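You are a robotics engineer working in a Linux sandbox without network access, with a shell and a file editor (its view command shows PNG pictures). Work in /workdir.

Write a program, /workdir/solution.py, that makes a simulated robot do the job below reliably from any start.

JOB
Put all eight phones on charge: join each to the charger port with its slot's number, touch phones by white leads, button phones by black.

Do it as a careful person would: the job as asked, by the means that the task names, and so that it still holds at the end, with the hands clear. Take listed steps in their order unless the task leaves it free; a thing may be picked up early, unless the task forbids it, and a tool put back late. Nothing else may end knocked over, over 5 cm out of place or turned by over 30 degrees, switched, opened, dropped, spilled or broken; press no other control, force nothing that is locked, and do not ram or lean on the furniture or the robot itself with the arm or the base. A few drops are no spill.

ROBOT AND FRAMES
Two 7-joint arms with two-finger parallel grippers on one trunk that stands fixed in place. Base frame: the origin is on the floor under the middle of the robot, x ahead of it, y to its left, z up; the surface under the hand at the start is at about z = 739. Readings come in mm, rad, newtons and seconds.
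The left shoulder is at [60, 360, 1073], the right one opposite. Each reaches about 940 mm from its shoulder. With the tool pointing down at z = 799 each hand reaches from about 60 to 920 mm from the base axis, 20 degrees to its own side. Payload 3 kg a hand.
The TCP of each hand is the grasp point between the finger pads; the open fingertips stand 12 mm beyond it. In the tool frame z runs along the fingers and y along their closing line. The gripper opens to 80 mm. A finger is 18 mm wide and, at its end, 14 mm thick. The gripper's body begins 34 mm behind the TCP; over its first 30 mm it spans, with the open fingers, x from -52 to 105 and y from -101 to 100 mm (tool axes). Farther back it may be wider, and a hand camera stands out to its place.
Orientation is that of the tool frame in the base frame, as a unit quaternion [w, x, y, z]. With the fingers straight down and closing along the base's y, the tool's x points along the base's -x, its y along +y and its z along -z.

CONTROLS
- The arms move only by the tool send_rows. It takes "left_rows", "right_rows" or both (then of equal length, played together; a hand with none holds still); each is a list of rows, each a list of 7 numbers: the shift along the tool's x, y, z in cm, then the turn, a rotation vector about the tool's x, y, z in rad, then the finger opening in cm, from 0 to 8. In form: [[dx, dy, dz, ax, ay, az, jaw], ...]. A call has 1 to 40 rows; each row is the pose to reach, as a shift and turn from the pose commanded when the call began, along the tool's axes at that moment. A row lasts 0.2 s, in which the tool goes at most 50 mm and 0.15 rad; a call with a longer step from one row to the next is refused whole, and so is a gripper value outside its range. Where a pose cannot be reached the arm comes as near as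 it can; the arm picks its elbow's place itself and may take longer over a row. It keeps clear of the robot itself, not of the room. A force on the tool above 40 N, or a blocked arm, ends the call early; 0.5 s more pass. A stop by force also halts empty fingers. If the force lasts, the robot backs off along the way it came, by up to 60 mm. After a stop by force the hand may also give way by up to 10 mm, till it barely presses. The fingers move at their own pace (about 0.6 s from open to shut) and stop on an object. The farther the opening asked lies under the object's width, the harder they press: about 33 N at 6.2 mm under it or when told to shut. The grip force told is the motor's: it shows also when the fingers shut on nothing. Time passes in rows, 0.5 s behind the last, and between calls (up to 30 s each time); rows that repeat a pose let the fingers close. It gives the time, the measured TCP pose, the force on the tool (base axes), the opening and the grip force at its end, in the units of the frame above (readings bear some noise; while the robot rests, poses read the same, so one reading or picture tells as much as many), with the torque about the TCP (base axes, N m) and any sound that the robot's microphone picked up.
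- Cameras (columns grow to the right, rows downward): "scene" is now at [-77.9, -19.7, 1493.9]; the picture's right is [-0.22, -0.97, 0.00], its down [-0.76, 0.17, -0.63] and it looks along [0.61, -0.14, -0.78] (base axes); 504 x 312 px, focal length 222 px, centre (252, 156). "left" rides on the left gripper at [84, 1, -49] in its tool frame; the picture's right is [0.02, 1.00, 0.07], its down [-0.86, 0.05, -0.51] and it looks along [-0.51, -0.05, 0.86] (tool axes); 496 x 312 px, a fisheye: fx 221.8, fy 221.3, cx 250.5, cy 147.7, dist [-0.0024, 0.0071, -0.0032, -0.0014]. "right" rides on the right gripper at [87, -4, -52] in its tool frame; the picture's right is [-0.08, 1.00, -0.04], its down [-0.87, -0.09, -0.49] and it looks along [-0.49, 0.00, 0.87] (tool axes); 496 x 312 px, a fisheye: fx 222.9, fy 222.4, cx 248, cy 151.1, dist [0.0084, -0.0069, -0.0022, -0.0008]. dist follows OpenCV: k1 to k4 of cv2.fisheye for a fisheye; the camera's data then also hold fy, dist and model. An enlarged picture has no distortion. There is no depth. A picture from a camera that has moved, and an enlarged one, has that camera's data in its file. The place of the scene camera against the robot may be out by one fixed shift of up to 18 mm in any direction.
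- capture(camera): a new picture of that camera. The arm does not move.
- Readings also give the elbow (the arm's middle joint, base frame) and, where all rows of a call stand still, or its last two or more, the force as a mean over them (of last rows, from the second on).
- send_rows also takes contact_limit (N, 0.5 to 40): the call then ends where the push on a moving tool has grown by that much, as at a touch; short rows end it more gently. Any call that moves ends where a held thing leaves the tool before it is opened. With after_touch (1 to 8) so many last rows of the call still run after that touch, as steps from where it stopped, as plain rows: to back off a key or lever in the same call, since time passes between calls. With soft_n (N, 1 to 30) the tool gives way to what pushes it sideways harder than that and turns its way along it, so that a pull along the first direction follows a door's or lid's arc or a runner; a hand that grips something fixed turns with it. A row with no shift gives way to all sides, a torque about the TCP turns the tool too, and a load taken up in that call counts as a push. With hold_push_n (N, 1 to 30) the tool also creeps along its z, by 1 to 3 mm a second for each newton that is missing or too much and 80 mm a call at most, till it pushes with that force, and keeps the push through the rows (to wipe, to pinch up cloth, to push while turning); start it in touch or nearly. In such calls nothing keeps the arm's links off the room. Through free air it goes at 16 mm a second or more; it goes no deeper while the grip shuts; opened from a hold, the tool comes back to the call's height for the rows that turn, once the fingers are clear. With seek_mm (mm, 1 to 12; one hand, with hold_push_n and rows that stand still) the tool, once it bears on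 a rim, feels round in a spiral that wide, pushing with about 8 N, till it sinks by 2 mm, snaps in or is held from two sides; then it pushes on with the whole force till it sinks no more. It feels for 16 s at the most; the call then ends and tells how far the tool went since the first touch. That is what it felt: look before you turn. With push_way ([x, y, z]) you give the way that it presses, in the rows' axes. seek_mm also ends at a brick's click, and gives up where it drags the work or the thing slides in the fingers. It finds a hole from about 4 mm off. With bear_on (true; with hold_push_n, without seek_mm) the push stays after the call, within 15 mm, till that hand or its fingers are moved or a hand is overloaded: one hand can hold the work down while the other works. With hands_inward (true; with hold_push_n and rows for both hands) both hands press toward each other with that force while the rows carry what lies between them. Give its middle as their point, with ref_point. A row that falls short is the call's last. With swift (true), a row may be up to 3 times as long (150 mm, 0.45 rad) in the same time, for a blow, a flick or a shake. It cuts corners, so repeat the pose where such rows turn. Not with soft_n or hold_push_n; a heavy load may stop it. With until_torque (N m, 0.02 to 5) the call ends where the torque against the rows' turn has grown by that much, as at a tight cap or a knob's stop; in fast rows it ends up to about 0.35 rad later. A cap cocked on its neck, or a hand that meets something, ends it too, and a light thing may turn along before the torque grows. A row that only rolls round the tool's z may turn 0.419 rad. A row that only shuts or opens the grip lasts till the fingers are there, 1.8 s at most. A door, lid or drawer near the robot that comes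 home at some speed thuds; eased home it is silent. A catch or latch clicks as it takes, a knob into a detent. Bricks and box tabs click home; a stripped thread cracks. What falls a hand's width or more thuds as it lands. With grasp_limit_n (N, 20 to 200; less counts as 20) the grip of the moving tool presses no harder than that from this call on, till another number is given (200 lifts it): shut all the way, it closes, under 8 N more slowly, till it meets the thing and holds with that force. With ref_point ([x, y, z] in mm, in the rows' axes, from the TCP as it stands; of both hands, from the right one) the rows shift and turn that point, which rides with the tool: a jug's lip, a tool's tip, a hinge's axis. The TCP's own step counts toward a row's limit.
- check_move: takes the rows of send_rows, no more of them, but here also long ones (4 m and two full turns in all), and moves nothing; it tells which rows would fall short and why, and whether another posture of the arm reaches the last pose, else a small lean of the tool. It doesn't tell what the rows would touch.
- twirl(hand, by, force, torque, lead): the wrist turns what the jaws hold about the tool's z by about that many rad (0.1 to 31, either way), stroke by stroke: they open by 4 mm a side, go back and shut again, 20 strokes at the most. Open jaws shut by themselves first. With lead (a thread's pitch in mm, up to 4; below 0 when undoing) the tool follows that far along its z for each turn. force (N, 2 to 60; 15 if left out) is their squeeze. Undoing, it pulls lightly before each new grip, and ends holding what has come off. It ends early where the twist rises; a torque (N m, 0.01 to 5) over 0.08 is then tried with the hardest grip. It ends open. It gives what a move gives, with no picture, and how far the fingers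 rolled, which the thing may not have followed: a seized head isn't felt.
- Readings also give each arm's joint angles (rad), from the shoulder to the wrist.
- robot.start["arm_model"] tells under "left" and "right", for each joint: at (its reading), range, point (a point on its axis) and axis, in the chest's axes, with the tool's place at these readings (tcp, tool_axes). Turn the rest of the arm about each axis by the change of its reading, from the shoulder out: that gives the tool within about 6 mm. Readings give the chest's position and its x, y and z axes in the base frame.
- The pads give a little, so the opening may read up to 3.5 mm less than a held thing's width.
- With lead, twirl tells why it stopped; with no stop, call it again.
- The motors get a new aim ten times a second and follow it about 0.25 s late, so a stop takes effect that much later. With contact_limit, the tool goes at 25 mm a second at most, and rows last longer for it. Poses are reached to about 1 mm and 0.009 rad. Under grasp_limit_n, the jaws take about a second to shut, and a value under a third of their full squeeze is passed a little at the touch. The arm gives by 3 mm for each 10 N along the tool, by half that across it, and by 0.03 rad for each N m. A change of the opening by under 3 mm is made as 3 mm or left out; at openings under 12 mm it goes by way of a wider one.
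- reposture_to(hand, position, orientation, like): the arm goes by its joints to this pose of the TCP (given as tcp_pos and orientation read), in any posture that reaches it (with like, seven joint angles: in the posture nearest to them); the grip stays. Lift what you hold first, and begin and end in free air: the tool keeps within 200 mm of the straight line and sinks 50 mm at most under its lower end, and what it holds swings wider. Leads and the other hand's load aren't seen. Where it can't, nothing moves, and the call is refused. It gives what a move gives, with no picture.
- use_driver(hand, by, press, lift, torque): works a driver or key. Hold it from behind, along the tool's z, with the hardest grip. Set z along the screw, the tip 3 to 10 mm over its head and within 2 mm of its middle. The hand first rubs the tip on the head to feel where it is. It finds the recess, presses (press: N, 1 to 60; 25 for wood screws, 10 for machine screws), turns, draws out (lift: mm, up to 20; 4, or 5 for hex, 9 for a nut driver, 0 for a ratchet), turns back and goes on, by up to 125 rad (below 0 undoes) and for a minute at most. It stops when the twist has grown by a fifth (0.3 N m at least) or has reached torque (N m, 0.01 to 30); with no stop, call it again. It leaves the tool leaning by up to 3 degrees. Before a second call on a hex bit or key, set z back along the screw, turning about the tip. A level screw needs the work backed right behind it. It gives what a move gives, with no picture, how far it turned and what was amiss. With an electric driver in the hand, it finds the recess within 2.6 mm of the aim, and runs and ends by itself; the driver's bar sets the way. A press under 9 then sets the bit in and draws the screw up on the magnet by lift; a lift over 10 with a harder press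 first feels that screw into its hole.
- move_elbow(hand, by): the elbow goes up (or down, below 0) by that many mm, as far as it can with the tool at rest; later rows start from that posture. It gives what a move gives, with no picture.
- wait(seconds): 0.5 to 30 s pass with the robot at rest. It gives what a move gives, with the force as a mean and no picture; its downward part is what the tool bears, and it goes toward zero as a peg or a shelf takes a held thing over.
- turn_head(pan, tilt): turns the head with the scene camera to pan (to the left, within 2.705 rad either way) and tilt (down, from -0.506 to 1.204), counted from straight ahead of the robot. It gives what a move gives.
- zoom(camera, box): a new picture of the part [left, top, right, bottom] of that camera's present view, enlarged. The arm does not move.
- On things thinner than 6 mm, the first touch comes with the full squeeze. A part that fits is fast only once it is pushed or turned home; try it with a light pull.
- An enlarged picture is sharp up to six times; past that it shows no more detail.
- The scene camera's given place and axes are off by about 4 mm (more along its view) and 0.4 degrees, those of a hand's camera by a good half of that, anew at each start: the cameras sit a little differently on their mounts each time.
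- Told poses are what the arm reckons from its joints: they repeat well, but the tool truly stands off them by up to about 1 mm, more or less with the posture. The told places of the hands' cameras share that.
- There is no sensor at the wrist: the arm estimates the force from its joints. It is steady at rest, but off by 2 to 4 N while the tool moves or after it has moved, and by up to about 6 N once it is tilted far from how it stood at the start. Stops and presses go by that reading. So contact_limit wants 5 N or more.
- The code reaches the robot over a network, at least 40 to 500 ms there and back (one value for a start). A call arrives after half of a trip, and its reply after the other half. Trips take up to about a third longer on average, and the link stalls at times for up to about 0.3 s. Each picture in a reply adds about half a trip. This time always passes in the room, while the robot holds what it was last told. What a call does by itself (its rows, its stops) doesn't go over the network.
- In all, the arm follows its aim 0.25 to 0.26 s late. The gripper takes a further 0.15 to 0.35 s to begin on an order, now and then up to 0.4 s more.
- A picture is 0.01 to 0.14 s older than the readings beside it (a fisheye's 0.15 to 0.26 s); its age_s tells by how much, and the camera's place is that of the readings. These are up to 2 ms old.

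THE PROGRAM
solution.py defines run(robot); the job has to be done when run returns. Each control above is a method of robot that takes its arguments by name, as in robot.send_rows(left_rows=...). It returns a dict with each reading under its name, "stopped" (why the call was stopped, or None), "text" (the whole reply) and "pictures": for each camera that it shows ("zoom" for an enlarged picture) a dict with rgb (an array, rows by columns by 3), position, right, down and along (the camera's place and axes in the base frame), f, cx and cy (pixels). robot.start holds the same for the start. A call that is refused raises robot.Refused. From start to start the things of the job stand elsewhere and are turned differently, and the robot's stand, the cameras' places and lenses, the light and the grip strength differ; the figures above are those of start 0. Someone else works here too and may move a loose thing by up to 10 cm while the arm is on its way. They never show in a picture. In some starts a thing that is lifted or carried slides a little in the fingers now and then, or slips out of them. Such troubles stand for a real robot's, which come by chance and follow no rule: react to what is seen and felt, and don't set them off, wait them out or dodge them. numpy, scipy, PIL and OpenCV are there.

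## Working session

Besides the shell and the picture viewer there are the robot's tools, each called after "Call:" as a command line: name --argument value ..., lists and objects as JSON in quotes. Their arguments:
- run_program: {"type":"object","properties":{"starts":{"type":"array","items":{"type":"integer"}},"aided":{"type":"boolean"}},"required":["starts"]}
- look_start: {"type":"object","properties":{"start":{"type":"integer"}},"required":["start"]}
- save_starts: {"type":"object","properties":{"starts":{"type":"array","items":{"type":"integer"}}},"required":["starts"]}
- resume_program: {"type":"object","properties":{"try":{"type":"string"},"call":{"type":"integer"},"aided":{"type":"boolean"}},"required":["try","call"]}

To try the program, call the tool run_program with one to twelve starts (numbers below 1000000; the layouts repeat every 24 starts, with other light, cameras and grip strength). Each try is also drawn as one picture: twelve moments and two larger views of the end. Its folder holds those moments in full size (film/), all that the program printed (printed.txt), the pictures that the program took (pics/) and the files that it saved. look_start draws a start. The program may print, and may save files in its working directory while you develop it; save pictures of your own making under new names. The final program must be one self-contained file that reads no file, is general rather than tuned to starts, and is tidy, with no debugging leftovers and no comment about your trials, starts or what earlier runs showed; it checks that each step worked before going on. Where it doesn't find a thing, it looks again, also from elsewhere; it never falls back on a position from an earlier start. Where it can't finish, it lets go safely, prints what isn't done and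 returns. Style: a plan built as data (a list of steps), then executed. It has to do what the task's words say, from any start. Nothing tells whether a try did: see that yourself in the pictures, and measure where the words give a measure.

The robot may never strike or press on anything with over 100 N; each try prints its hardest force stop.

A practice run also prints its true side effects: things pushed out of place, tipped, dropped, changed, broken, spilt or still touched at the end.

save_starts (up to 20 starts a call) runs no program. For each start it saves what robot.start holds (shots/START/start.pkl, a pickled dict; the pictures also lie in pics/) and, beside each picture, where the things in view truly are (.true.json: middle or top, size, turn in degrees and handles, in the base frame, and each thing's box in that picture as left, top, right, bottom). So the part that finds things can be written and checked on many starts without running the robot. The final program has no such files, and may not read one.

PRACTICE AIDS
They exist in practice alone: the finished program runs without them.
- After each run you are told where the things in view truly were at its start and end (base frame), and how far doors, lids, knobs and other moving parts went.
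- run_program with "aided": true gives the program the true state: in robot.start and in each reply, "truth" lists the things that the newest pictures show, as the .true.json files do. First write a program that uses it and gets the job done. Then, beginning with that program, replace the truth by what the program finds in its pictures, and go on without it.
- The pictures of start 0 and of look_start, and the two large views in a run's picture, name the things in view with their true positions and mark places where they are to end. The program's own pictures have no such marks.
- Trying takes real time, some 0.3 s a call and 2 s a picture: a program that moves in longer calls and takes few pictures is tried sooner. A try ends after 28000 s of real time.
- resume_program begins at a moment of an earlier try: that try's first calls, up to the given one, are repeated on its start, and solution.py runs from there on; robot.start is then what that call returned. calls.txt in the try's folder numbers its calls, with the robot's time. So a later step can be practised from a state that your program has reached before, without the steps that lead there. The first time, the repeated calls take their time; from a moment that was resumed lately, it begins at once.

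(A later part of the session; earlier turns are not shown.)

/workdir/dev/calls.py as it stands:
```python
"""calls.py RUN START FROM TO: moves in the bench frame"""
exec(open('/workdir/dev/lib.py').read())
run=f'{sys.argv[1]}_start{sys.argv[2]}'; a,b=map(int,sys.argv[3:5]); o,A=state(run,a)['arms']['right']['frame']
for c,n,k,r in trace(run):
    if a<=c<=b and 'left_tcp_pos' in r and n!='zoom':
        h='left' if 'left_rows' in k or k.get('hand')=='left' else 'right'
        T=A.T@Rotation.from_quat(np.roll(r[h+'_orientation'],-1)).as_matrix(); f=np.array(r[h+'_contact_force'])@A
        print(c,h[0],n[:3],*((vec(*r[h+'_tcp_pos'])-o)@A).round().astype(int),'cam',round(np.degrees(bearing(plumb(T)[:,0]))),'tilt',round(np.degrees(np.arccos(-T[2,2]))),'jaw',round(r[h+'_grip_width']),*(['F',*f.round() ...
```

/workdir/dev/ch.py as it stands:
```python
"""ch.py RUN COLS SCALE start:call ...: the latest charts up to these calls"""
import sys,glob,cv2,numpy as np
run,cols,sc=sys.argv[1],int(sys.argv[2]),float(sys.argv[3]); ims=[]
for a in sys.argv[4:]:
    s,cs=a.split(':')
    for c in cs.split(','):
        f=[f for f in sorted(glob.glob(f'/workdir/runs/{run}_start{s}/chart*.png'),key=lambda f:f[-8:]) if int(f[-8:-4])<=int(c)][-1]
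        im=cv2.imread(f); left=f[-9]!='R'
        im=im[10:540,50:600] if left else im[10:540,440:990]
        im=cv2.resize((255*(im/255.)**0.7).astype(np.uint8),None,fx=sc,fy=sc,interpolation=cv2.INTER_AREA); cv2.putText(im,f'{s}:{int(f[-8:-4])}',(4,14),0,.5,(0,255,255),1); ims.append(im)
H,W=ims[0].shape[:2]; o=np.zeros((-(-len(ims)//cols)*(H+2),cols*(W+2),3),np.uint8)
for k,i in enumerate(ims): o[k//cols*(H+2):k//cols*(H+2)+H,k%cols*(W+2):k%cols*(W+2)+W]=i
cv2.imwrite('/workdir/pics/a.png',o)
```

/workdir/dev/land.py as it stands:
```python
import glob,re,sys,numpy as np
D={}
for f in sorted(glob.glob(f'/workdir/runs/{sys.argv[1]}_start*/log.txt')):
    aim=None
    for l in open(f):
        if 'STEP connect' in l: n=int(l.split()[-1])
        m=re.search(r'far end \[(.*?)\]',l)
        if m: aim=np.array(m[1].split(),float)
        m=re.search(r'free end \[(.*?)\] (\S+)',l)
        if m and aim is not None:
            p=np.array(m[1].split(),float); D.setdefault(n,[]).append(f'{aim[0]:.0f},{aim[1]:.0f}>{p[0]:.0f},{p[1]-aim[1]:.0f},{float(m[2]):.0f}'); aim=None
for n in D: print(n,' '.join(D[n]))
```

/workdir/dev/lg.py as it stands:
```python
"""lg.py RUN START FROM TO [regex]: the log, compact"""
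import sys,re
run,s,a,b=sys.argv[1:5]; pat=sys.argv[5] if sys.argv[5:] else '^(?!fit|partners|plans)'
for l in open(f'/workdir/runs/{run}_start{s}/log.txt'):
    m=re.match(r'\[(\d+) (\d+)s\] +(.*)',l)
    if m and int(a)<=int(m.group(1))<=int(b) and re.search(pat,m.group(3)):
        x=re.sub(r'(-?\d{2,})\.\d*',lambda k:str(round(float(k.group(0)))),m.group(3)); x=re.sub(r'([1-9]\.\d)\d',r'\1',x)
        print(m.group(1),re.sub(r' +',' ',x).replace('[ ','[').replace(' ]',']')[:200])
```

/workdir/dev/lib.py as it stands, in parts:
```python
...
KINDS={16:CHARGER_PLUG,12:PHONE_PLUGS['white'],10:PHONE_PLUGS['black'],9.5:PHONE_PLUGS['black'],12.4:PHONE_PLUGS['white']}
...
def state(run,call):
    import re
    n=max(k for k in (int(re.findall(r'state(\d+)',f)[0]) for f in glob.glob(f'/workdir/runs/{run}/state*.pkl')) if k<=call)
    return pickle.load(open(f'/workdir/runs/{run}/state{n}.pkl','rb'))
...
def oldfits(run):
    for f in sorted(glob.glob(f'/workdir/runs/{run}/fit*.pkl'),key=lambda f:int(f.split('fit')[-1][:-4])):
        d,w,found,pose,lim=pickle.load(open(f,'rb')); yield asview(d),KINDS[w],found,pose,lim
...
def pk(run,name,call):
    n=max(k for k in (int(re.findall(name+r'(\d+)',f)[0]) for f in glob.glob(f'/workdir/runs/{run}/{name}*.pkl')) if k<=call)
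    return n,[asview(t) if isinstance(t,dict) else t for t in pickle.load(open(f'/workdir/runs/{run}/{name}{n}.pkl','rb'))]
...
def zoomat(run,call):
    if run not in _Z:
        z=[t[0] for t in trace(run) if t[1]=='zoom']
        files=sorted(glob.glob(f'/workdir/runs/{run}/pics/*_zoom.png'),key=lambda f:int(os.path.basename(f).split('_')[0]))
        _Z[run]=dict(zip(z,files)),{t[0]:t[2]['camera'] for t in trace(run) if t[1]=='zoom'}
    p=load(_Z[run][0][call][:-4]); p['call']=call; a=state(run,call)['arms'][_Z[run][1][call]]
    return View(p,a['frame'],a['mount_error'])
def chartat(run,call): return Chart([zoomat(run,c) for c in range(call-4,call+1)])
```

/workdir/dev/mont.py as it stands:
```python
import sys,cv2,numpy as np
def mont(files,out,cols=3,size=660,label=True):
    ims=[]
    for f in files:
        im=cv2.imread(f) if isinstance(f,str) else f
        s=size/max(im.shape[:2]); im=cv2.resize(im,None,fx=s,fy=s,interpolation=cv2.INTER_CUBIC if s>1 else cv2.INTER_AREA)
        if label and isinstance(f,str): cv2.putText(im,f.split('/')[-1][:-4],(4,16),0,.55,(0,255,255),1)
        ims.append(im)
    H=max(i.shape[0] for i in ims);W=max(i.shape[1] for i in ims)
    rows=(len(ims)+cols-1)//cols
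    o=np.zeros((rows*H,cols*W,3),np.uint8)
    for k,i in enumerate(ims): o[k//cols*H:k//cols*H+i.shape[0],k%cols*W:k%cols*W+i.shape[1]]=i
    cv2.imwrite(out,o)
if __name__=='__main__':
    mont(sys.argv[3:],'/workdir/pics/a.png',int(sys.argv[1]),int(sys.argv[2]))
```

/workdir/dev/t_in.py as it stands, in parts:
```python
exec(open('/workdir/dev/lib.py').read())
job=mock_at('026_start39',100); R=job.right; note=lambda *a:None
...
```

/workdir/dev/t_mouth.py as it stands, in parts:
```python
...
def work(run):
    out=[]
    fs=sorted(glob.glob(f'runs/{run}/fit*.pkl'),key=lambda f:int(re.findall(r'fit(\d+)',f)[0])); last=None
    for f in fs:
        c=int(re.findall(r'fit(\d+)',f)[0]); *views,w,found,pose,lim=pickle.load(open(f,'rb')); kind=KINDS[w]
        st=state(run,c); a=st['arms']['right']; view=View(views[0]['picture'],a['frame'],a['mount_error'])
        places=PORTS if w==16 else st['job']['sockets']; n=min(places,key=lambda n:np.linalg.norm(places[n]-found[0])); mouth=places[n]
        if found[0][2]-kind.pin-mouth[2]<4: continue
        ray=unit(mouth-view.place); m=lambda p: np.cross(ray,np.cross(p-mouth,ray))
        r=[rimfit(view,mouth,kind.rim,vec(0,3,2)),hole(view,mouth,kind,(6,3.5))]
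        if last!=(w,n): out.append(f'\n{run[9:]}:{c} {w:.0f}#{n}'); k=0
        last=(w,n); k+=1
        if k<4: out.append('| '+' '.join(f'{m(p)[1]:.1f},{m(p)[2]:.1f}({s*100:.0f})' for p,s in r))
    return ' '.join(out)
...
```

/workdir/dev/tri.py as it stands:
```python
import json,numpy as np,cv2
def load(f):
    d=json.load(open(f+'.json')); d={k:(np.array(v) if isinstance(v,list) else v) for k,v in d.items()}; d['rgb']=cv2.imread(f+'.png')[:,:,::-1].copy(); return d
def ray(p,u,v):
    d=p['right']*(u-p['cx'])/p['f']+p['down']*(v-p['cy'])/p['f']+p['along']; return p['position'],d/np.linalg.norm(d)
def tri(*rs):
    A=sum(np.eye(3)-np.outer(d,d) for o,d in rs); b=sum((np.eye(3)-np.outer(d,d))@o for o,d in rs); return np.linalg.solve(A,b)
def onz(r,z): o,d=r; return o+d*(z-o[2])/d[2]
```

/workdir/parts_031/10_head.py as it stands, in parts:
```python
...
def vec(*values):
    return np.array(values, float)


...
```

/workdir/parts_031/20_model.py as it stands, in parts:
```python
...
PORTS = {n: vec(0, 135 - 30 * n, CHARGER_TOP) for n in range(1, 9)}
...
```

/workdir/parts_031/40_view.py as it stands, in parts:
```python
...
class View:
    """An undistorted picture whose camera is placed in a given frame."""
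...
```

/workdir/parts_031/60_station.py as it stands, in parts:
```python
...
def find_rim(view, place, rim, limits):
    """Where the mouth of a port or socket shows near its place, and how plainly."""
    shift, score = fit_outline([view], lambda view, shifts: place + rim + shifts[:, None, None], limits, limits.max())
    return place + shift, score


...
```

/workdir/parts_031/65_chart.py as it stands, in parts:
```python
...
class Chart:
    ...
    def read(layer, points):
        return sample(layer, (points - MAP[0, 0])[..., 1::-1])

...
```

```bash
cd /workdir && python dev/land.py 031; python dev/land.py 026; cat dev/lib.py | cut -c1-200; cat > dev/t_rim.py <<'EOF'
exec(open('/workdir/dev/lib.py').read())
from multiprocessing import Pool
def job(s):
    run=f'031_start{s}'; st=state(run,200); places=[*PORTS.values(),*st['job']['sockets'].values()]; out=[]
    arm=st['arms']['right']
    for f in sorted(glob.glob(f'/workdir/runs/{run}/fit*.pkl'),key=lambda f:int(re.findall(r'fit(\d+)',f)[0]))[:44]:
        n,d=pk(run,'fit',int(re.findall(r'fit(\d+)',f)[0])); *views,w,found,pose,lim=d; k=KINDS[w]
        v=View(views[0].picture,arm['frame'],arm['mount_error']); tip=found[0]+k.pin*found[1][:,0]
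        m=min(places,key=lambda p:np.linalg.norm(p-tip)); row=[s,n,w]
        for v.keen in (False,True):
            p,sc=find_rim(v,m,k.rim,vec(0,3.3,2)); row+=[*(p-m)[1:],sc]
        out.append(row)
    return out
R=sum(Pool(2).map(job,[53,54,55,57,58,59,52]),[]); pickle.dump(R,open('/workdir/pics/rim.pkl','wb'))
for s in (54,57,52):
    print(s,' '.join(f"{'CBW'[[16,9.5,12.5].index(r[2])]}{r[3]*10:.0f}/{r[5]*100:.0f},{r[6]*10:.0f}/{r[8]*100:.0f}" for r in R if r[0]==s))
EOF
timeout 550 python dev/t_rim.py
```

```text
8 -80,95>-89,-13,101 -80,95>-84,-12,101 -80,95>-82,-3,96 -80,95>-87,-5,100 -80,95>-84,-4,102 -80,95>-52,78,115 -95,17>-79,8,106 -80,95>-84,-5,98 -80,69>-86,-4,102 -80,95>-86,-6,98 -80,95>-85,-5,100 -95,43>-105,-3,116
7 -80,125>-90,-13,102 -80,125>-55,-20,93 -55,125>-47,-17,101 -95,47>-107,-2,123 -80,125>-45,53,107 -80,125>-88,-9,100 -80,125>-90,-9,98 -80,125>-91,-2,101 -80,125>-79,-6,90 -80,99>-76,-11,119 -80,125>-84,-1,98 -80,125>-93,-13,104 -80,125>-35,56,111 -95,73>-96,1,103
6 -80,129>-77,7,110 -95,77>-92,7,109 -80,155>-68,-17,104 -80,155>-68,-15,103 -95,77>-101,8,108 -80,155>-69,-12,105 -80,155>-90,3,147 -80,155>-54,23,112 -80,155>-69,-15,106 -80,155>-71,-12,104 -80,155>-74,-22,117 -80,155>-67,-17,104
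4 -80,215>-76,15,110 -55,215>-56,14,111 -80,215>-88,13,113 -80,215>-97,10,134 -80,215>-90,13,113 -80,215>-89,15,116 -80,215>-86,17,135 -80,215>-78,27,133 -110,85>-129,11,131 -80,215>-93,12,120 -80,215>-82,14,118 -80,189>-79,10,111
3 -80,245>-88,-9,122 -80,245>-89,-12,105 -95,193>-102,-13,109 -110,115>-96,-7,145 -80,245>-116,34,32 -80,245>-83,19,118 -80,245>-72,35,99 -80,245>-92,17,120 -80,245>-90,11,121 -80,245>-90,15,115 -95,167>-99,-7,98 -80,245>-76,31,97 -80,245>-95,7,127 -95,193>-97,17,113
2 -80,275>-68,1,115 -80,275>-75,-11,115 -110,171>-121,31,115 -80,275>-80,-3,111 -80,275>-87,-12,117 -80,275>-74,-7,112 -80,275>-71,-11,108 -80,275>-89,-13,118 -80,275>-85,11,125 -80,275>-73,-6,110 -80,275>-90,-12,118 -80,275>-68,-13,105
1 -80,305>-48,-11,127 -80,305>-74,-13,110 -80,305>-95,-77,172 -80,305>-73,-14,109 -80,305>-99,-14,107 -80,305>-70,-11,112 -80,305>-68,-26,127 -80,305>-79,-9,117 -80,305>-73,-8,110 -80,305>-78,-10,113 -80,305>-70,-11,107
5 -95,133>-100,-3,111 -95,133>-99,-3,72 -95,133>-103,9,131 -95,133>-93,-6,106 -80,185>-69,-15,104 -95,133>-94,8,119 -80,185>-72,-9,105 -95,133>-100,-15,97 -80,185>-80,-17,140
8 -80,95>-84,-6,100 -80,69>-85,-7,104 -80,95>-80,-5,99 -80,95>-91,-7,108 -80,95>-85,-4,101 -80,95>-81,-6,99 -95,43>-103,-17,109 -80,95>-83,-6,100 -80,95>-81,-1,99 -80,95>-84,-4,100 -80,95>-97,-12,104
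7 -80,125>-86,-6,99 -80,125>-84,-2,100 -80,125>-83,-4,98 -80,125>-91,-6,103 -80,125>-89,-6,98 -80,125>-89,-13,104 -80,125>-59,-36,87 -80,125>-87,-10,101 -80,125>-89,1,100 -80,125>-89,-10,102 -80,125>-96,-10,102
6 -80,155>-58,-56,116 -80,155>-109,-63,146 -80,155>-77,6,111 -80,129>-74,14,114 -95,103>-106,18,120 -80,155>-75,5,113 -80,155>-75,10,106 -80,155>-74,6,105 -80,155>-78,-0,114 -80,155>-75,7,111 -80,155>-70,-16,106 -80,155>-80,3,113
5 -95,133>-90,6,111 -80,185>-88,-14,92 -80,185>-75,3,112 -95,133>-97,21,117 -80,185>-76,-0,115 -80,185>-72,-12,109 -95,133>-98,1,104 -95,133>-102,16,106 -80,185>-79,-8,116 -95,133>-94,2,119
4 -80,215>-86,13,115 -80,215>-85,24,129 -80,215>-89,12,116 -80,215>-132,14,114 -80,215>-91,26,128 -80,215>-101,-3,139 -80,215>46,-124,72 -80,189>-92,7,102 -80,215>-91,20,130 -80,215>-85,17,116 -95,163>-44,-72,45 -80,215>-77,20,117 -80,215>-90,15,134 -95,163>-87,17,116 -55,215>-81,-8,144
3 -80,245>-91,6,121 -80,245>-91,17,119 -80,245>-93,10,107 -80,245>-90,4,120 -95,193>-103,15,98 -95,193>-105,25,119 -95,167>-105,-44,-10 -80,245>-78,-15,107 -80,245>-96,7,121 -80,245>-29,-97,26 -110,219>-57,-94,25 -110,167>-87,-24,162 -80,245>-57,-81,107 -80,245>-66,10,112
2 -80,275>-75,-16,111 -80,275>-68,14,119 -80,275>-82,8,112 -80,275>-106,-44,116 -80,275>-64,16,121 -80,275>-55,-10,92 -80,275>-98,1,127 -80,275>-84,5,115 -80,275>-73,9,110 -80,275>-75,11,121 -80,275>-32,-70,61 -55,275>-56,23,98
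1 -80,305>-72,-3,113 -80,305>-63,-10,106 -80,305>-60,-9,107 -80,305>-65,2,98 -80,305>-75,5,111 -80,305>-68,13,121 -80,305>-78,-9,148 -80,305>-62,11,118 -80,305>-73,17,111 -80,305>-84,10,113
import glob,sys,json,os,time,pickle
for _f in sorted(glob.glob('/workdir/parts/*.py')): exec(compile(open(_f).read(),_f,'exec'))
sys.path.insert(0,'/workdir/dev')
from tri import load
from mont import mont
np.set_printoptions(precision=2,suppress=True,linewidth=170)
def save(img,name='a'): cv2.imwrite(f'/workdir/pics/{name}.png',np.clip(img,0,255).astype(np.uint8)[:,:,::-1])
def tile(ims,cols):
    H=max(i.shape[0] for i in ims);W=max(i.shape[1] for i in ims);rows=-(-len(ims)//cols)
    o=np.zeros((rows*(H+2),cols*(W+2),3),np.float32)
    for k,i in enumerate(ims): o[k//cols*(H+2):k//cols*(H+2)+i.shape[0],k%cols*(W+2):k%cols*(W+2)+i.shape[1]]=i
    return o
def picof(run,call):
    calls=[l.split() for l in open(f'{run}/calls.txt')]
    z=[int(c[0]) for c in calls if len(c)>3 and c[3]=='zoom']
    files=sorted(glob.glob(f'{run}/pics/*_zoom.png'),key=lambda f:int(os.path.basename(f).split('_')[0]))
    z=z[len(z)-len(files):]
    return load(files[z.index(call)][:-4])
def px(p,s=1): return (int(round((519-p[1])*s)),int(round((329-p[0])*s)))
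def draw(chart,plugs=(),lines=(),layer=None):
    im=np.ascontiguousarray(np.clip((chart.image if layer is None else np.dstack([layer]*3))[::-1,::-1],0,255).astype(np.uint8))
    for l in lines:
        for p in l: cv2.circle(im,px(p),1,(0,255,255),-1)
    for p in plugs:
        c=(255,0,0) if p.kind is CHARGER_PLUG else (0,255,0)
        cv2.line(im,px(p.at(-24)),px(p.at(0)),c,1);cv2.circle(im,px(p.at(p.kind.pin)),2,c,-1)
        cv2.putText(im,f'{p.likeness:.2f}',px(p.place+vec(12,20,0)),0,.4,c,1)
    return im
def charts(s,r='012'):
    run=f'runs/{r}_start{s}';d=pickle.load(open(run+'/frames.pkl','rb'))
    return {n:Chart([View(picof(run,k),d[n][0],d[n][1]) for k in d[n][2]]) for n in d}
KINDS={16:CHARGER_PLUG,12:PHONE_PLUGS['white'],10:PHONE_PLUGS['black'],9.5:PHONE_PLUGS['black'],12.4:PHONE_PLUGS['white']}
def asview(d):
    v=View.__new__(View); v.__dict__.update(d); v.blurred={}; v.keen=d.get("keen",False); return v
def overlay(v,edges,s=1,col=(0,255,0)):
    im=cv2.resize(np.ascontiguousarray(v.picture['rgb']),None,fx=s,fy=s,interpolation=cv2.INTER_CUBIC)
    for a,b in (v.pixels(edges)+.5)*s-.5: cv2.line(im,tuple(int(x*16) for x in a),tuple(int(x*16) for x in b),col,1,cv2.LINE_AA,4)
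    return im
def fits(run):
    for f in sorted(glob.glob(run+'/fit*.pkl'),key=lambda f:int(f.split('fit')[-1][:-4])):
        d,w,pose=pickle.load(open(f,'rb'))[:3]; yield asview(d),KINDS[w],pose
class Mock:
    class Refused(Exception): pass
    def __init__(s,n):
        s.start=pickle.load(open(f'/workdir/shots/{n}/start.pkl','rb')); s.state=dict(s.start); s.n=0
        s.link={h:Linkage(s.start['arm_model'][h],vec(*s.start['chest position']),BASE) for h in ('left','right')}
    def put(s,h,q):
        p,T=[a[0] for a in s.link[h].forward(np.array(q)[None])[:2]]
        s.state=dict(s.state,**{h+'_joint angles':list(q),h+'_tcp_pos':p,h+'_orientation':np.roll(Rotation.from_matrix(T).as_quat(),1)},stopped=None,text=''); s.n+=1; return s.state
    def reposture_to(s,hand,position,orientation,like): return s.put(hand,like)
    def send_rows(s,**k):
        h='left' if 'left_rows' in k else 'right'; q=np.array(s.state[h+'_joint angles'])[None]; p,T=[a[0] for a in s.link[h].forward(q)[:2]]; ok=True
        for r in np.array(k[h+'_rows']): q,g=s.link[h].inverse(q,p+T@r[:3]*10,T@turn(r[3:6]),5); ok&=g[0]
        r=s.put(h,q[0]); r['text']='' if ok else 'out of reach'; return r
def mock(n):
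    r=Mock(n); L,R=Arm(r,'left'),Arm(r,'right'); L.other,R.other=R,L
    d=pickle.load(open(f'/workdir/runs/012_start{n}/frames.pkl','rb'))
    for a in (L,R): a.set_frame(d[a.name][0]); a.swing(PARKED)
    return L,R
def trace(run):
    out=[];f=open(f'/workdir/runs/{run}/trace.pkl','rb')
    while True:
        try: out.append(pickle.load(f))
        except EOFError: return out
def state(run,call):
    import re
    n=max(k for k in (int(re.findall(r'state(\d+)',f)[0]) for f in glob.glob(f'/workdir/runs/{run}/state*.pkl')) if k<=call)
    return pickle.load(open(f'/workdir/runs/{run}/state{n}.pkl','rb'))
def mock_at(run,call):
    st=state(run,call); r=Mock.__new__(Mock); r.start=st['start']
    for p in r.start['pictures'].values(): p['rgb']=np.zeros(p['rgb'],np.uint8)
    r.n=0; r.link={h:Linkage(r.start['arm_model'][h],vec(*r.start['chest position']),BASE) for h in ('left','right')}
    r.state=[t[3] for t in trace(run) if t[0]<=call and 'left_tcp_pos' in t[3]][-1]
    job=Job(r); job.__dict__.update(st['job'])
    for a in job.arms: a.__dict__.update(st['arms'][a.name]); a.reply=r.state; a.set_frame(a.frame)
    return job
Mock.check_move=lambda s,**k: {'text':'all'}
KINDS[12.5]=PHONE_PLUGS['white']
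def plug_over(v,kind,pose,s=1):
    e=plug_edges(kind,((v.place-pose[0])@pose[1])[None])[0]@pose[1].T+pose[0]; return overlay(v,e,s)
def oldfits(run):
    for f in sorted(glob.glob(f'/workdir/runs/{run}/fit*.pkl'),key=lambda f:int(f.split('fit')[-1][:-4])):
        d,w,found,pose,lim=pickle.load(open(f,'rb')); yield asview(d),KINDS[w],found,pose,lim
import re
def pk(run,name,call):
    n=max(k for k in (int(re.findall(name+r'(\d+)',f)[0]) for f in glob.glob(f'/workdir/runs/{run}/{name}*.pkl')) if k<=call)
    return n,[asview(t) if isinstance(t,dict) else t for t in pickle.load(open(f'/workdir/runs/{run}/{name}{n}.pkl','rb'))]
def crop(im,v,point,r,size=240,s=1,g=0.7):
    c=(v.pixels(point)+.5)*s-.5; k=size/(2*r*v.scale(point)*s)
    return 255*(cv2.warpAffine(im,np.array([[k,0,size/2-k*c[0]],[0,k,size/2-k*c[1]]]),(size,size),flags=cv2.INTER_LINEAR)/255.)**g
def label(im,t):
    im=np.ascontiguousarray(im.clip(0,255).astype(np.uint8)); cv2.putText(im,t,(3,13),0,.45,(255,255,0),1); return im
def plug_over(v,kind,pose,s=1,whole=True):
    e=plug_edges(kind,((v.place-pose[0])@pose[1])[None],whole)[0]@pose[1].T+pose[0]; return overlay(v,e,s)
_Z={}
def zoomat(run,call):
    if run not in _Z:
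        z=[t[0] for t in trace(run) if t[1]=='zoom']
        files=sorted(glob.glob(f'/workdir/runs/{run}/pics/*_zoom.png'),key=lambda f:int(os.path.basename(f).split('_')[0]))
        _Z[run]=dict(zip(z,files)),{t[0]:t[2]['camera'] for t in trace(run) if t[1]=='zoom'}
    p=load(_Z[run][0][call][:-4]); p['call']=call; a=state(run,call)['arms'][_Z[run][1][call]]
    return View(p,a['frame'],a['mount_error'])
def chartat(run,call): return Chart([zoomat(run,c) for c in range(call-4,call+1)])
54 C-5/64,-5/96 C-3/61,-3/95 B-7/63,-7/95 B-3/60,-3/94 C-5/65,-5/96 C-3/61,-3/94 B-6/43,-9/84 B-14/46,-10/84 C-6/66,-6/97 C-3/61,-3/96 B-2/58,-2/93 B-9/56,-9/92 C-5/39,-5/66 C-28/32,-7/54 C-7/32,-30/61 C-32/30,-11/58 C-3/42,-3/71 C-9/32,-10/55 C-8/28,4/52 C-31/29,-19/56 C-6/43,-6/72 C-7/40,-7/70 C-5/34,-11/58 C-24/30,-24/67 C-10/43,-10/71 C-5/32,-4/54 B-5/71,-5/98 B-7/67,-7/96 C0/62,0/95 C-8/56,-8/92 W-9/44,-7/86 W12/19,17/38 C-10/55,-10/92 C-4/46,-4/88 W-6/39,-6/71 W-4/41,-4/80 C-4/65,-4/97 C-3/60,-3/95 W-7/49,-7/92 W-8/48,-8/92 C5/31,5/63 C-3/25,-3/57 C-4/26,-8/54 C-5/21,-3/48
57 C-7/66,-7/95 C-6/64,-6/95 B-2/69,-2/96 B-4/69,-4/97 C-9/47,-9/74 C-6/44,-6/72 B-1/60,1/85 B-2/61,-2/89 C-7/69,-7/97 C-5/67,-5/97 B0/58,0/93 B-1/58,-2/92 C-4/70,-4/98 C-6/68,-6/97 B-5/72,-5/98 B-1/67,-1/95 C-6/63,-6/96 C-5/60,-5/94 W-5/47,-5/88 W21/32,21/65 C-5/68,-5/98 C-6/62,-6/96 W-1/56,-1/92 W-2/49,-2/90 C-7/53,-7/87 C-4/40,-4/74 W-0/38,-0/75 W19/42,27/78 C-8/36,-9/71 C-10/24,-10/42 W-0/45,-0/88 W-0/43,-0/83
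52 C3/69,3/95 C0/69,0/96 B1/73,1/97 B1/72,1/97 C3/69,3/97 C5/65,5/96 B-4/64,-4/94 B0/62,0/95 C6/72,6/98 C1/69,1/98 B-1/59,-1/93 B-5/63,-5/93 C-1/62,-1/90 C30/35,28/74 C9/36,11/56 C16/46,26/81 B-3/77,-3/98 B-0/73,-0/97 C3/37,9/53 C-4/32,-4/59 W1/58,-5/96 W2/50,2/93 C4/65,4/92 C3/56,3/93 W-0/55,-0/94 W-3/51,-2/94 W-19/16,-13/27 W-16/14,-19/24 W-40/10,-40/16 W13/5,13/4 W-10/19,-9/37 W3/11,-7/12 W4/6,7/3 W8/21,5/42 W31/28,-19/53 W3/5,23/3 W10/6,20/3 W-13/31,-14/57 W-4/5,2/2 W5/6,4/4 W-22/11,-22/16 W-25/6,21/3 W15/6,16/5 W-32/31,-32/52
```

```bash
cd /workdir && python dev/lg.py 031 60 1735 1800 | cut -c1-190; python dev/calls.py 031 60 1750 1760; python dev/lg.py 031 52 3780 3925 | cut -c1-150 | grep -v "identify\|mouth"; python dev/calls.py 031 52 3890 3899; python dev/ch.py 031 3 0.8 60:1745,1772 52:3865
```

```text
1737 identify white 12 0.97 is 12 0.65 0.76 [-78 295 6.1] [113 1.5 2.]
1738 identify white 12 0.79 is 16 0.33 0.33 [-154 -105 4.5] [-171 9.5 66]
1738 plugs [(12, -78, 295, 113, 2, 0.97)]
1738 free end [-78 295 6.1] 113 off [2.0 -10 6.1]
1738 front 12 [-78 295 6.1] 113 [(0, 53), (0, 75), (0, 92), (0, 48), (0, 89)]
1740 reach left white 12 [-79 296 6.1] 113 hold -2.0 0 -0.10 to [-99 158 247]
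1745 lies white 12 0.97 is 12 0.43 0.68 [-79 295 4.8] [114 9.7 -0.38]
1748 touch 0.03 [0.41 -0.06 -0.3]
1750 closed left 12 12 37 [-0.54 -1.4 -0.8]
1755 FORCE [4.8 3.0 -7.5]
1756 FORCE [4.8 2.7 -9.4]
1757 STOPPED reposture_to stopped (left hand): the held thing left the tool; the commanded pose is now the measured one
1757 HEARD reposture_to thud
1757 SETBACK the hand was stopped with the lead
1761 setback the hand was stopped with the lead
1761 STEP connect 1
1768 identify white 12 0.89 is 12 0.59 0.63 [-158 13 5.3] [178 5.4 85]
1768 plugs [(12, -158, 13, 178, 85, 0.89)]
1768 free end [-158 13 5.3] 178 off [-78 -292 5.3]
1768 front 12 [-158 13 5.3] 178 [(7, 107), (6, 92)]
1771 reach left white 12 [-159 13 5.3] 178 hold -1.0 0 -0.30 to [-183 96 277]
1776 lies white 12 0.89 is 12 0.37 0.47 [-158 12 6.7] [176 6.3 85]
1779 touch 0.04 [-0.54 -1.4 -1.5]
1781 closed left 12 7.1 37 [-1.3 -1.1 -0.8]
1781 ROLLED 90
1788 offered [-120 86 230] 7.1 [-0.55 -0.71 1.7 2.6 0.76 -0.09 0.]
1790 REFUSED reposture_to it found no way there; nothing moved
1790 from right [-0.27 -0.45 0.42 2.6 0.97 1.4 -1.2] to [-0.23 -0.02 0.48 2.6 1.4 1.3 -1.6] [-125 19 226]
1790 edge_over 16 [0.03 0. -0.03 0. -0. -0. 0.]
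1795 closed right 12 12 37 [4.3 -0.23 -1.3]
1750 l sen -80 298 13 cam 114 tilt 6 jaw 12  
1751 l sen -81 297 113 cam 114 tilt 6 jaw 12 F 1 -6 -4  
1752 l rep -79 297 114 cam 114 tilt 0 jaw 12  
1753 l rep -93 226 152 cam 116 tilt 0 jaw 12  
1754 l rep -107 156 191 cam 118 tilt 0 jaw 12  
1755 l rep -119 86 229 cam 120 tilt 0 jaw 11 F 5 3 -8  
1756 l rep -118 88 230 cam 120 tilt 23 jaw 12 F 5 3 -9  
1757 l rep -119 89 232 cam 120 tilt 47 jaw 0 thud stopped (left hand): the held thing left the tool; the commanded pose is now the measured one
1758 l sen -119 89 232 cam 120 tilt 47 jaw 20  
1759 l sen -119 89 242 cam 120 tilt 47 jaw 20  
1760 l sen -119 89 242 cam 120 tilt 47 jaw 80  
3784 plugs [(16, -51, 105, -124, 22, 0.74), (12, -95, 228, 172, 70, 0.77)]
3784 free end [-95 228 6.9] 172 off [-15 -77 6.9]
3784 front 12 [-95 228 6.9] 172 [(23, 78), (39, 69)]
3787 reach left white 12 [-84 227 6.9] 172 hold 11 3.1 0 to [-53 372 12]
3787 move_lead left white 12 
3792 lies white 12 0.77 is 12 0.48 0.50 [-95 229 8.4] [173 -7.7 68]
3795 touch 0.89 [-1.7 0.49 1.5]
3797 closed left None 7.0 30 [-1.1 -0.18 -0.2]
3803 EARLY [6.5 -32 29] [1.2 -4.4 -1.4]
3818 plugs [(16, -51, 105, -124, 22, 0.8), (12, -88, 320, 173, 49, 0.74)]
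3818 free end [-88 320 6.2] 173 off [-33 -63 6.2]
3818 front 12 [-88 320 6.2] 173 [(90, 31), (89, 34)]
3820 reach left white 12 [-77 319 6.2] 173 hold 11 0 0 to [-53 372 12]
3820 move_lead left white 12 
3825 lies white 12 0.74 is 12 0.45 0.61 [-88 320 8.4] [173 3.2 52]
3828 touch 4.0 [-0.79 -0.15 2.2]
3830 closed left None 7.4 30 [-0.89 -0.16 0.7]
3836 EARLY [2.2 -14 11] [-0.04 -4.0 -0.2]
3850 plugs [(16, -51, 105, -124, 22, 0.78)]
3857 plugs [(12, -42, 331, 98, 85, 0.8)]
3857 free end [-42 331 6.4] 98 off [13 -52 6.4]
3857 front 12 [-42 331 6.4] 98 [(0, 3), (0, 25)]
3859 reach left white 12 [-42 333 6.4] 98 hold -2.0 0 -0.10 to [-174 128 284]
3864 lies white 12 0.80 is 16 0.39 0.39 [-41 328 3.9] [98 2.6 87]
3867 touch 0.55 [-1.0 -0.67 -0.3]
3869 closed left 12 7.0 30 [-1.1 -0.58 -0.5]
3869 ROLLED -90
3876 offered [-120 123 230] 7.0 [-0.63 -0.44 1.4 2.5 -0.99 0.11 1.3]
3878 REFUSED reposture_to it found no way there; nothing moved
3878 from right [-0.7 -0.45 0.49 2.4 0.71 1.6 -1.0] to [-0.67 0.07 0.89 2.5 1.3 1.3 -1.6] [-125 57 226]
3878 edge_over 15 [0.2 -0.01 -0.2 -0. 0.01 0.01 -0.]
3883 closed right 12 13 30 [5.0 -2.7 -2.1]
3895 FORCE [-8.2 0.46 -6.6]
3896 FORCE [-6.7 0.06 -8.]
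3897 HEARD reposture_to pop
3898 watch 1.4 [176 325 293] [-0.9 0.87 1.2 1.9 -0.31 0.44 -1.9]
3911 probe (0, 0) 0.78 [-0.57 -0.44 8.3] [0.2 -0.29 -0.78]
3912 push 1.4 [2.0 2.2 12] 12
3913 push 3.1 [2.6 1.0 14] 12
3914 push 5.6 [2.6 1.4 15] 12
3914 SEATED 12 (0, 0) 5.6 16 [0.41 -0.1 -5.6]
3919 STOPPED reposture_to stopped (right hand): the held thing left the tool; the commanded pose is now the measured one
3922 STEP withdraw
3890 r rep -121 101 229 cam -122 tilt 24 jaw 13  
3891 r rep -120 124 230 cam -123 tilt 0 jaw 13  
3892 r rep -70 126 241 cam -151 tilt 6 jaw 13  
3893 r rep -20 128 253 cam -180 tilt 12 jaw 12  
3894 r rep 59 131 252 cam -180 tilt 23 jaw 12  
3895 r rep 135 133 247 cam -180 tilt 33 jaw 13 F -8 0 -7  
3896 r sen 135 133 248 cam 180 tilt 34 jaw 12 F -7 0 -8  
3897 l rep 67 455 447 cam 88 tilt 28 jaw 17 pop 
3898 l rep 177 325 293 cam 53 tilt 46 jaw 17  
```

View /workdir/pics/a.png

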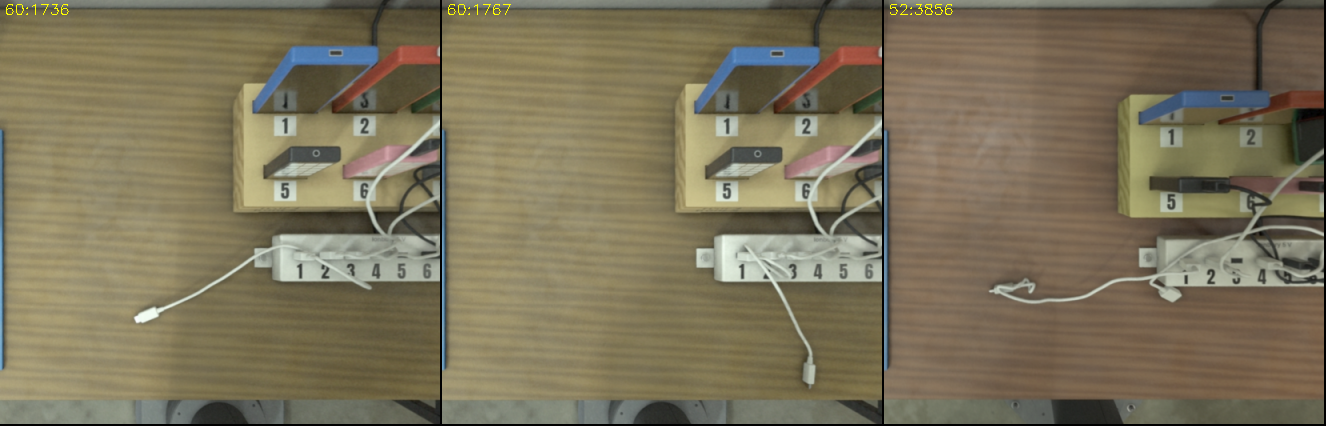

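```bash
cd /workdir && ls runs/031_start59 | grep -v "pkl\|chart"; ls runs/031_start59/film | head -20; for s in 53 59 60 51 49; do echo $s $(python dev/lg.py 031 $s 0 4000 "^SEATED 16" | awk '{print $1":"$6"/"$7}'); done; python dev/lg.py 031 59 1030 1145 "^(probe|push|SEAT|rock|FORCE|free|offered)"; python dev/calls.py 031 59 1060 1145 | grep " F "
```

```text
calls.txt
film
film.png
log.txt
pics
printed.txt
solution.py
00_0s.png
01_86s.png
02_143s.png
03_286s.png
04_557s.png
05_766s.png
06_1047s.png
07_1290s.png
08_1762s.png
09_2409s.png
10_2672s.png
11_3103s.png
53 121:9.0/12 289:9.1/11 503:9.1/14 721:8.3/11 887:7.9/14 1071:7.8/14 1282:7.9/10 1487:8.0/11
59 120:9.0/9.7 283:9.3/16 494:9.3/16 706:9.0/16 873:9.2/14 1055:7.7/12 1275:9.3/14 1488:9.7/12
60 122:9.4/16 293:8.2/12 566:8.5/17 1049:9.6/12 1258:9.4/17 1472:9.4/15 1716:8.1/18
51 121:8.0/13 314:8.5/8.7 534:9.8/14 750:7.8/19 920:9.6/12 1122:9.3/11 1726:8.4/17 2236:9.0/15 2458:7.8/12
49 125:8.8/13 329:9.0/12 503:9.0/15 678:9.2/14 1810:9.2/9.7 2003:9.0/10 2220:8.8/11 2435:8.6/17
1052 probe (0, 0) 2.5 [-0.9 -0.91 9.] [0.05 -0.61 -2.5]
1053 push 3.6 [1.4 1.4 9.7] 15
1054 push 6.0 [2.4 1.8 7.7] 15
1055 push 7.7 [1.4 2.9 10] 15
1055 SEATED 16 (0, 0) 7.7 12 [-0.15 -0.59 -7.7]
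1076 free end [-76 276 3.5] 97 off [4.0 31 3.5]
1096 offered [-120 50 230] 12 [-0.67 0.35 1.2 2.4 1.5 0.93 -1.6]
1128 probe (0, 0) 1.0 [-1.2 2.0 7.1] [-0.15 -0.52 -1.0]
1129 push 1.8 [-0.63 3.6 9.4] 12
1130 push 2.3 [-1.0 3.4 14] 12
1131 push 2.4 [-1.4 3.3 19] 12
1132 rock [0. 1. 0.] 3.3 [-0.72 2.7 19]
1133 rock [-0. -1. -0.] 3.7 [1.1 3.3 17]
1134 rock [1. 0. 0.] 3.8 [-0.44 2.5 18]
1135 rock [-1. -0. -0.] 3.8 [-0.48 3.1 14]
1136 rock [0. 0. 0.] 4.1 [1.2 2.7 14]
1137 push 4.1 [0.19 2.9 20] 12
1138 push 5.9 [-1.6 3.3 21] 12
1138 SEATED 12 (0, 0) 5.9 22 [0.39 -0.4 -5.9]
1129 r sen 156 -45 190 cam 180 tilt 42 jaw 12 F -1 4 9  
1130 r sen 157 -45 189 cam 180 tilt 42 jaw 12 F -1 3 14  
1131 r sen 156 -45 189 cam 180 tilt 42 jaw 12 F -1 3 19  
1132 r sen 159 -45 188 cam 179 tilt 39 jaw 12 F -1 3 19  
1133 r sen 155 -45 187 cam 180 tilt 44 jaw 12 F 1 3 17  
1134 r sen 157 -46 188 cam 179 tilt 42 jaw 12 F 0 3 18  
1135 r sen 157 -44 188 cam -179 tilt 42 jaw 12 F 0 3 14  
1136 r sen 157 -45 187 cam 179 tilt 42 jaw 12 F 1 3 14  
1137 r sen 156 -45 187 cam 179 tilt 42 jaw 12 F 0 3 20  
1138 r sen 157 -45 185 cam 179 tilt 42 jaw 12 F -2 3 21 snap 
```

```bash
cd /workdir && cat dev/x_rel.py dev/mk.py dev/sub.py; grep -c REFUSED <(python dev/lg.py 031 60 0 423); sed -n '423,425p' runs/031_start60/calls.txt | cut -c1-150; grep -c REFUSED <(python dev/lg.py 031 58 0 800)
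```

```text
def run(robot):
    robot, job, first = dev_start(robot)
    L, R = job.arms
    R.jaw = 0
    ins = Insertion(R, CHARGER_PLUG, PORTS[4])
    f = R.follow
    def g(*a, **k):
        r = f(*a, **k)
        if "contact_limit" in k: R.look(R.position + 10 * R.tool[:, 2], 110); note(r, R.position, R.force)
        return r
    R.follow = g
    ins.let_go()
"""mk.py [run call] [extra.py]: builds solution.py, with the state for a resume"""
import sys,glob,base64,re
a=sys.argv[1:]
src=''.join(open(f).read() for f in sorted(glob.glob('/workdir/parts/*.py')))
if a and a[-1].endswith('.py'): src+='\n'+open(a.pop()).read()
if a:
    run,call=a[0],int(a[1])
    n=max(k for k in (int(re.findall(r'state(\d+)',f)[0]) for f in glob.glob(f'/workdir/runs/{run}/state*.pkl')) if k<=call)
    src=src.replace('RESUME = None',f'RESUME = ({call}, {base64.b64encode(open(f"/workdir/runs/{run}/state{n}.pkl","rb").read())!r})')
    print('state',n)
compile(src,'solution.py','exec')
open('/workdir/solution.py','w').write(src)
def sub(f,*pairs):
    s=open('/workdir/parts/'+f).read()
    for a,b in zip(pairs[::2],pairs[1::2]):
        assert s.count(a)==1,(f,a,s.count(a)); s=s.replace(a,b)
    open('/workdir/parts/'+f,'w').write(s)
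def between(f,a,b,new):
    s=open('/workdir/parts/'+f).read(); assert s.count(a)==1,(a,s.count(a)); i=s.index(a); j=s.index(b,i+1) if b else len(s)
    open('/workdir/parts/'+f,'w').write(s[:i]+new+s[j:])
0
423 702.4 s reposture_to
424 705.6 s send_rows
425 707.5 s send_rows
0
```

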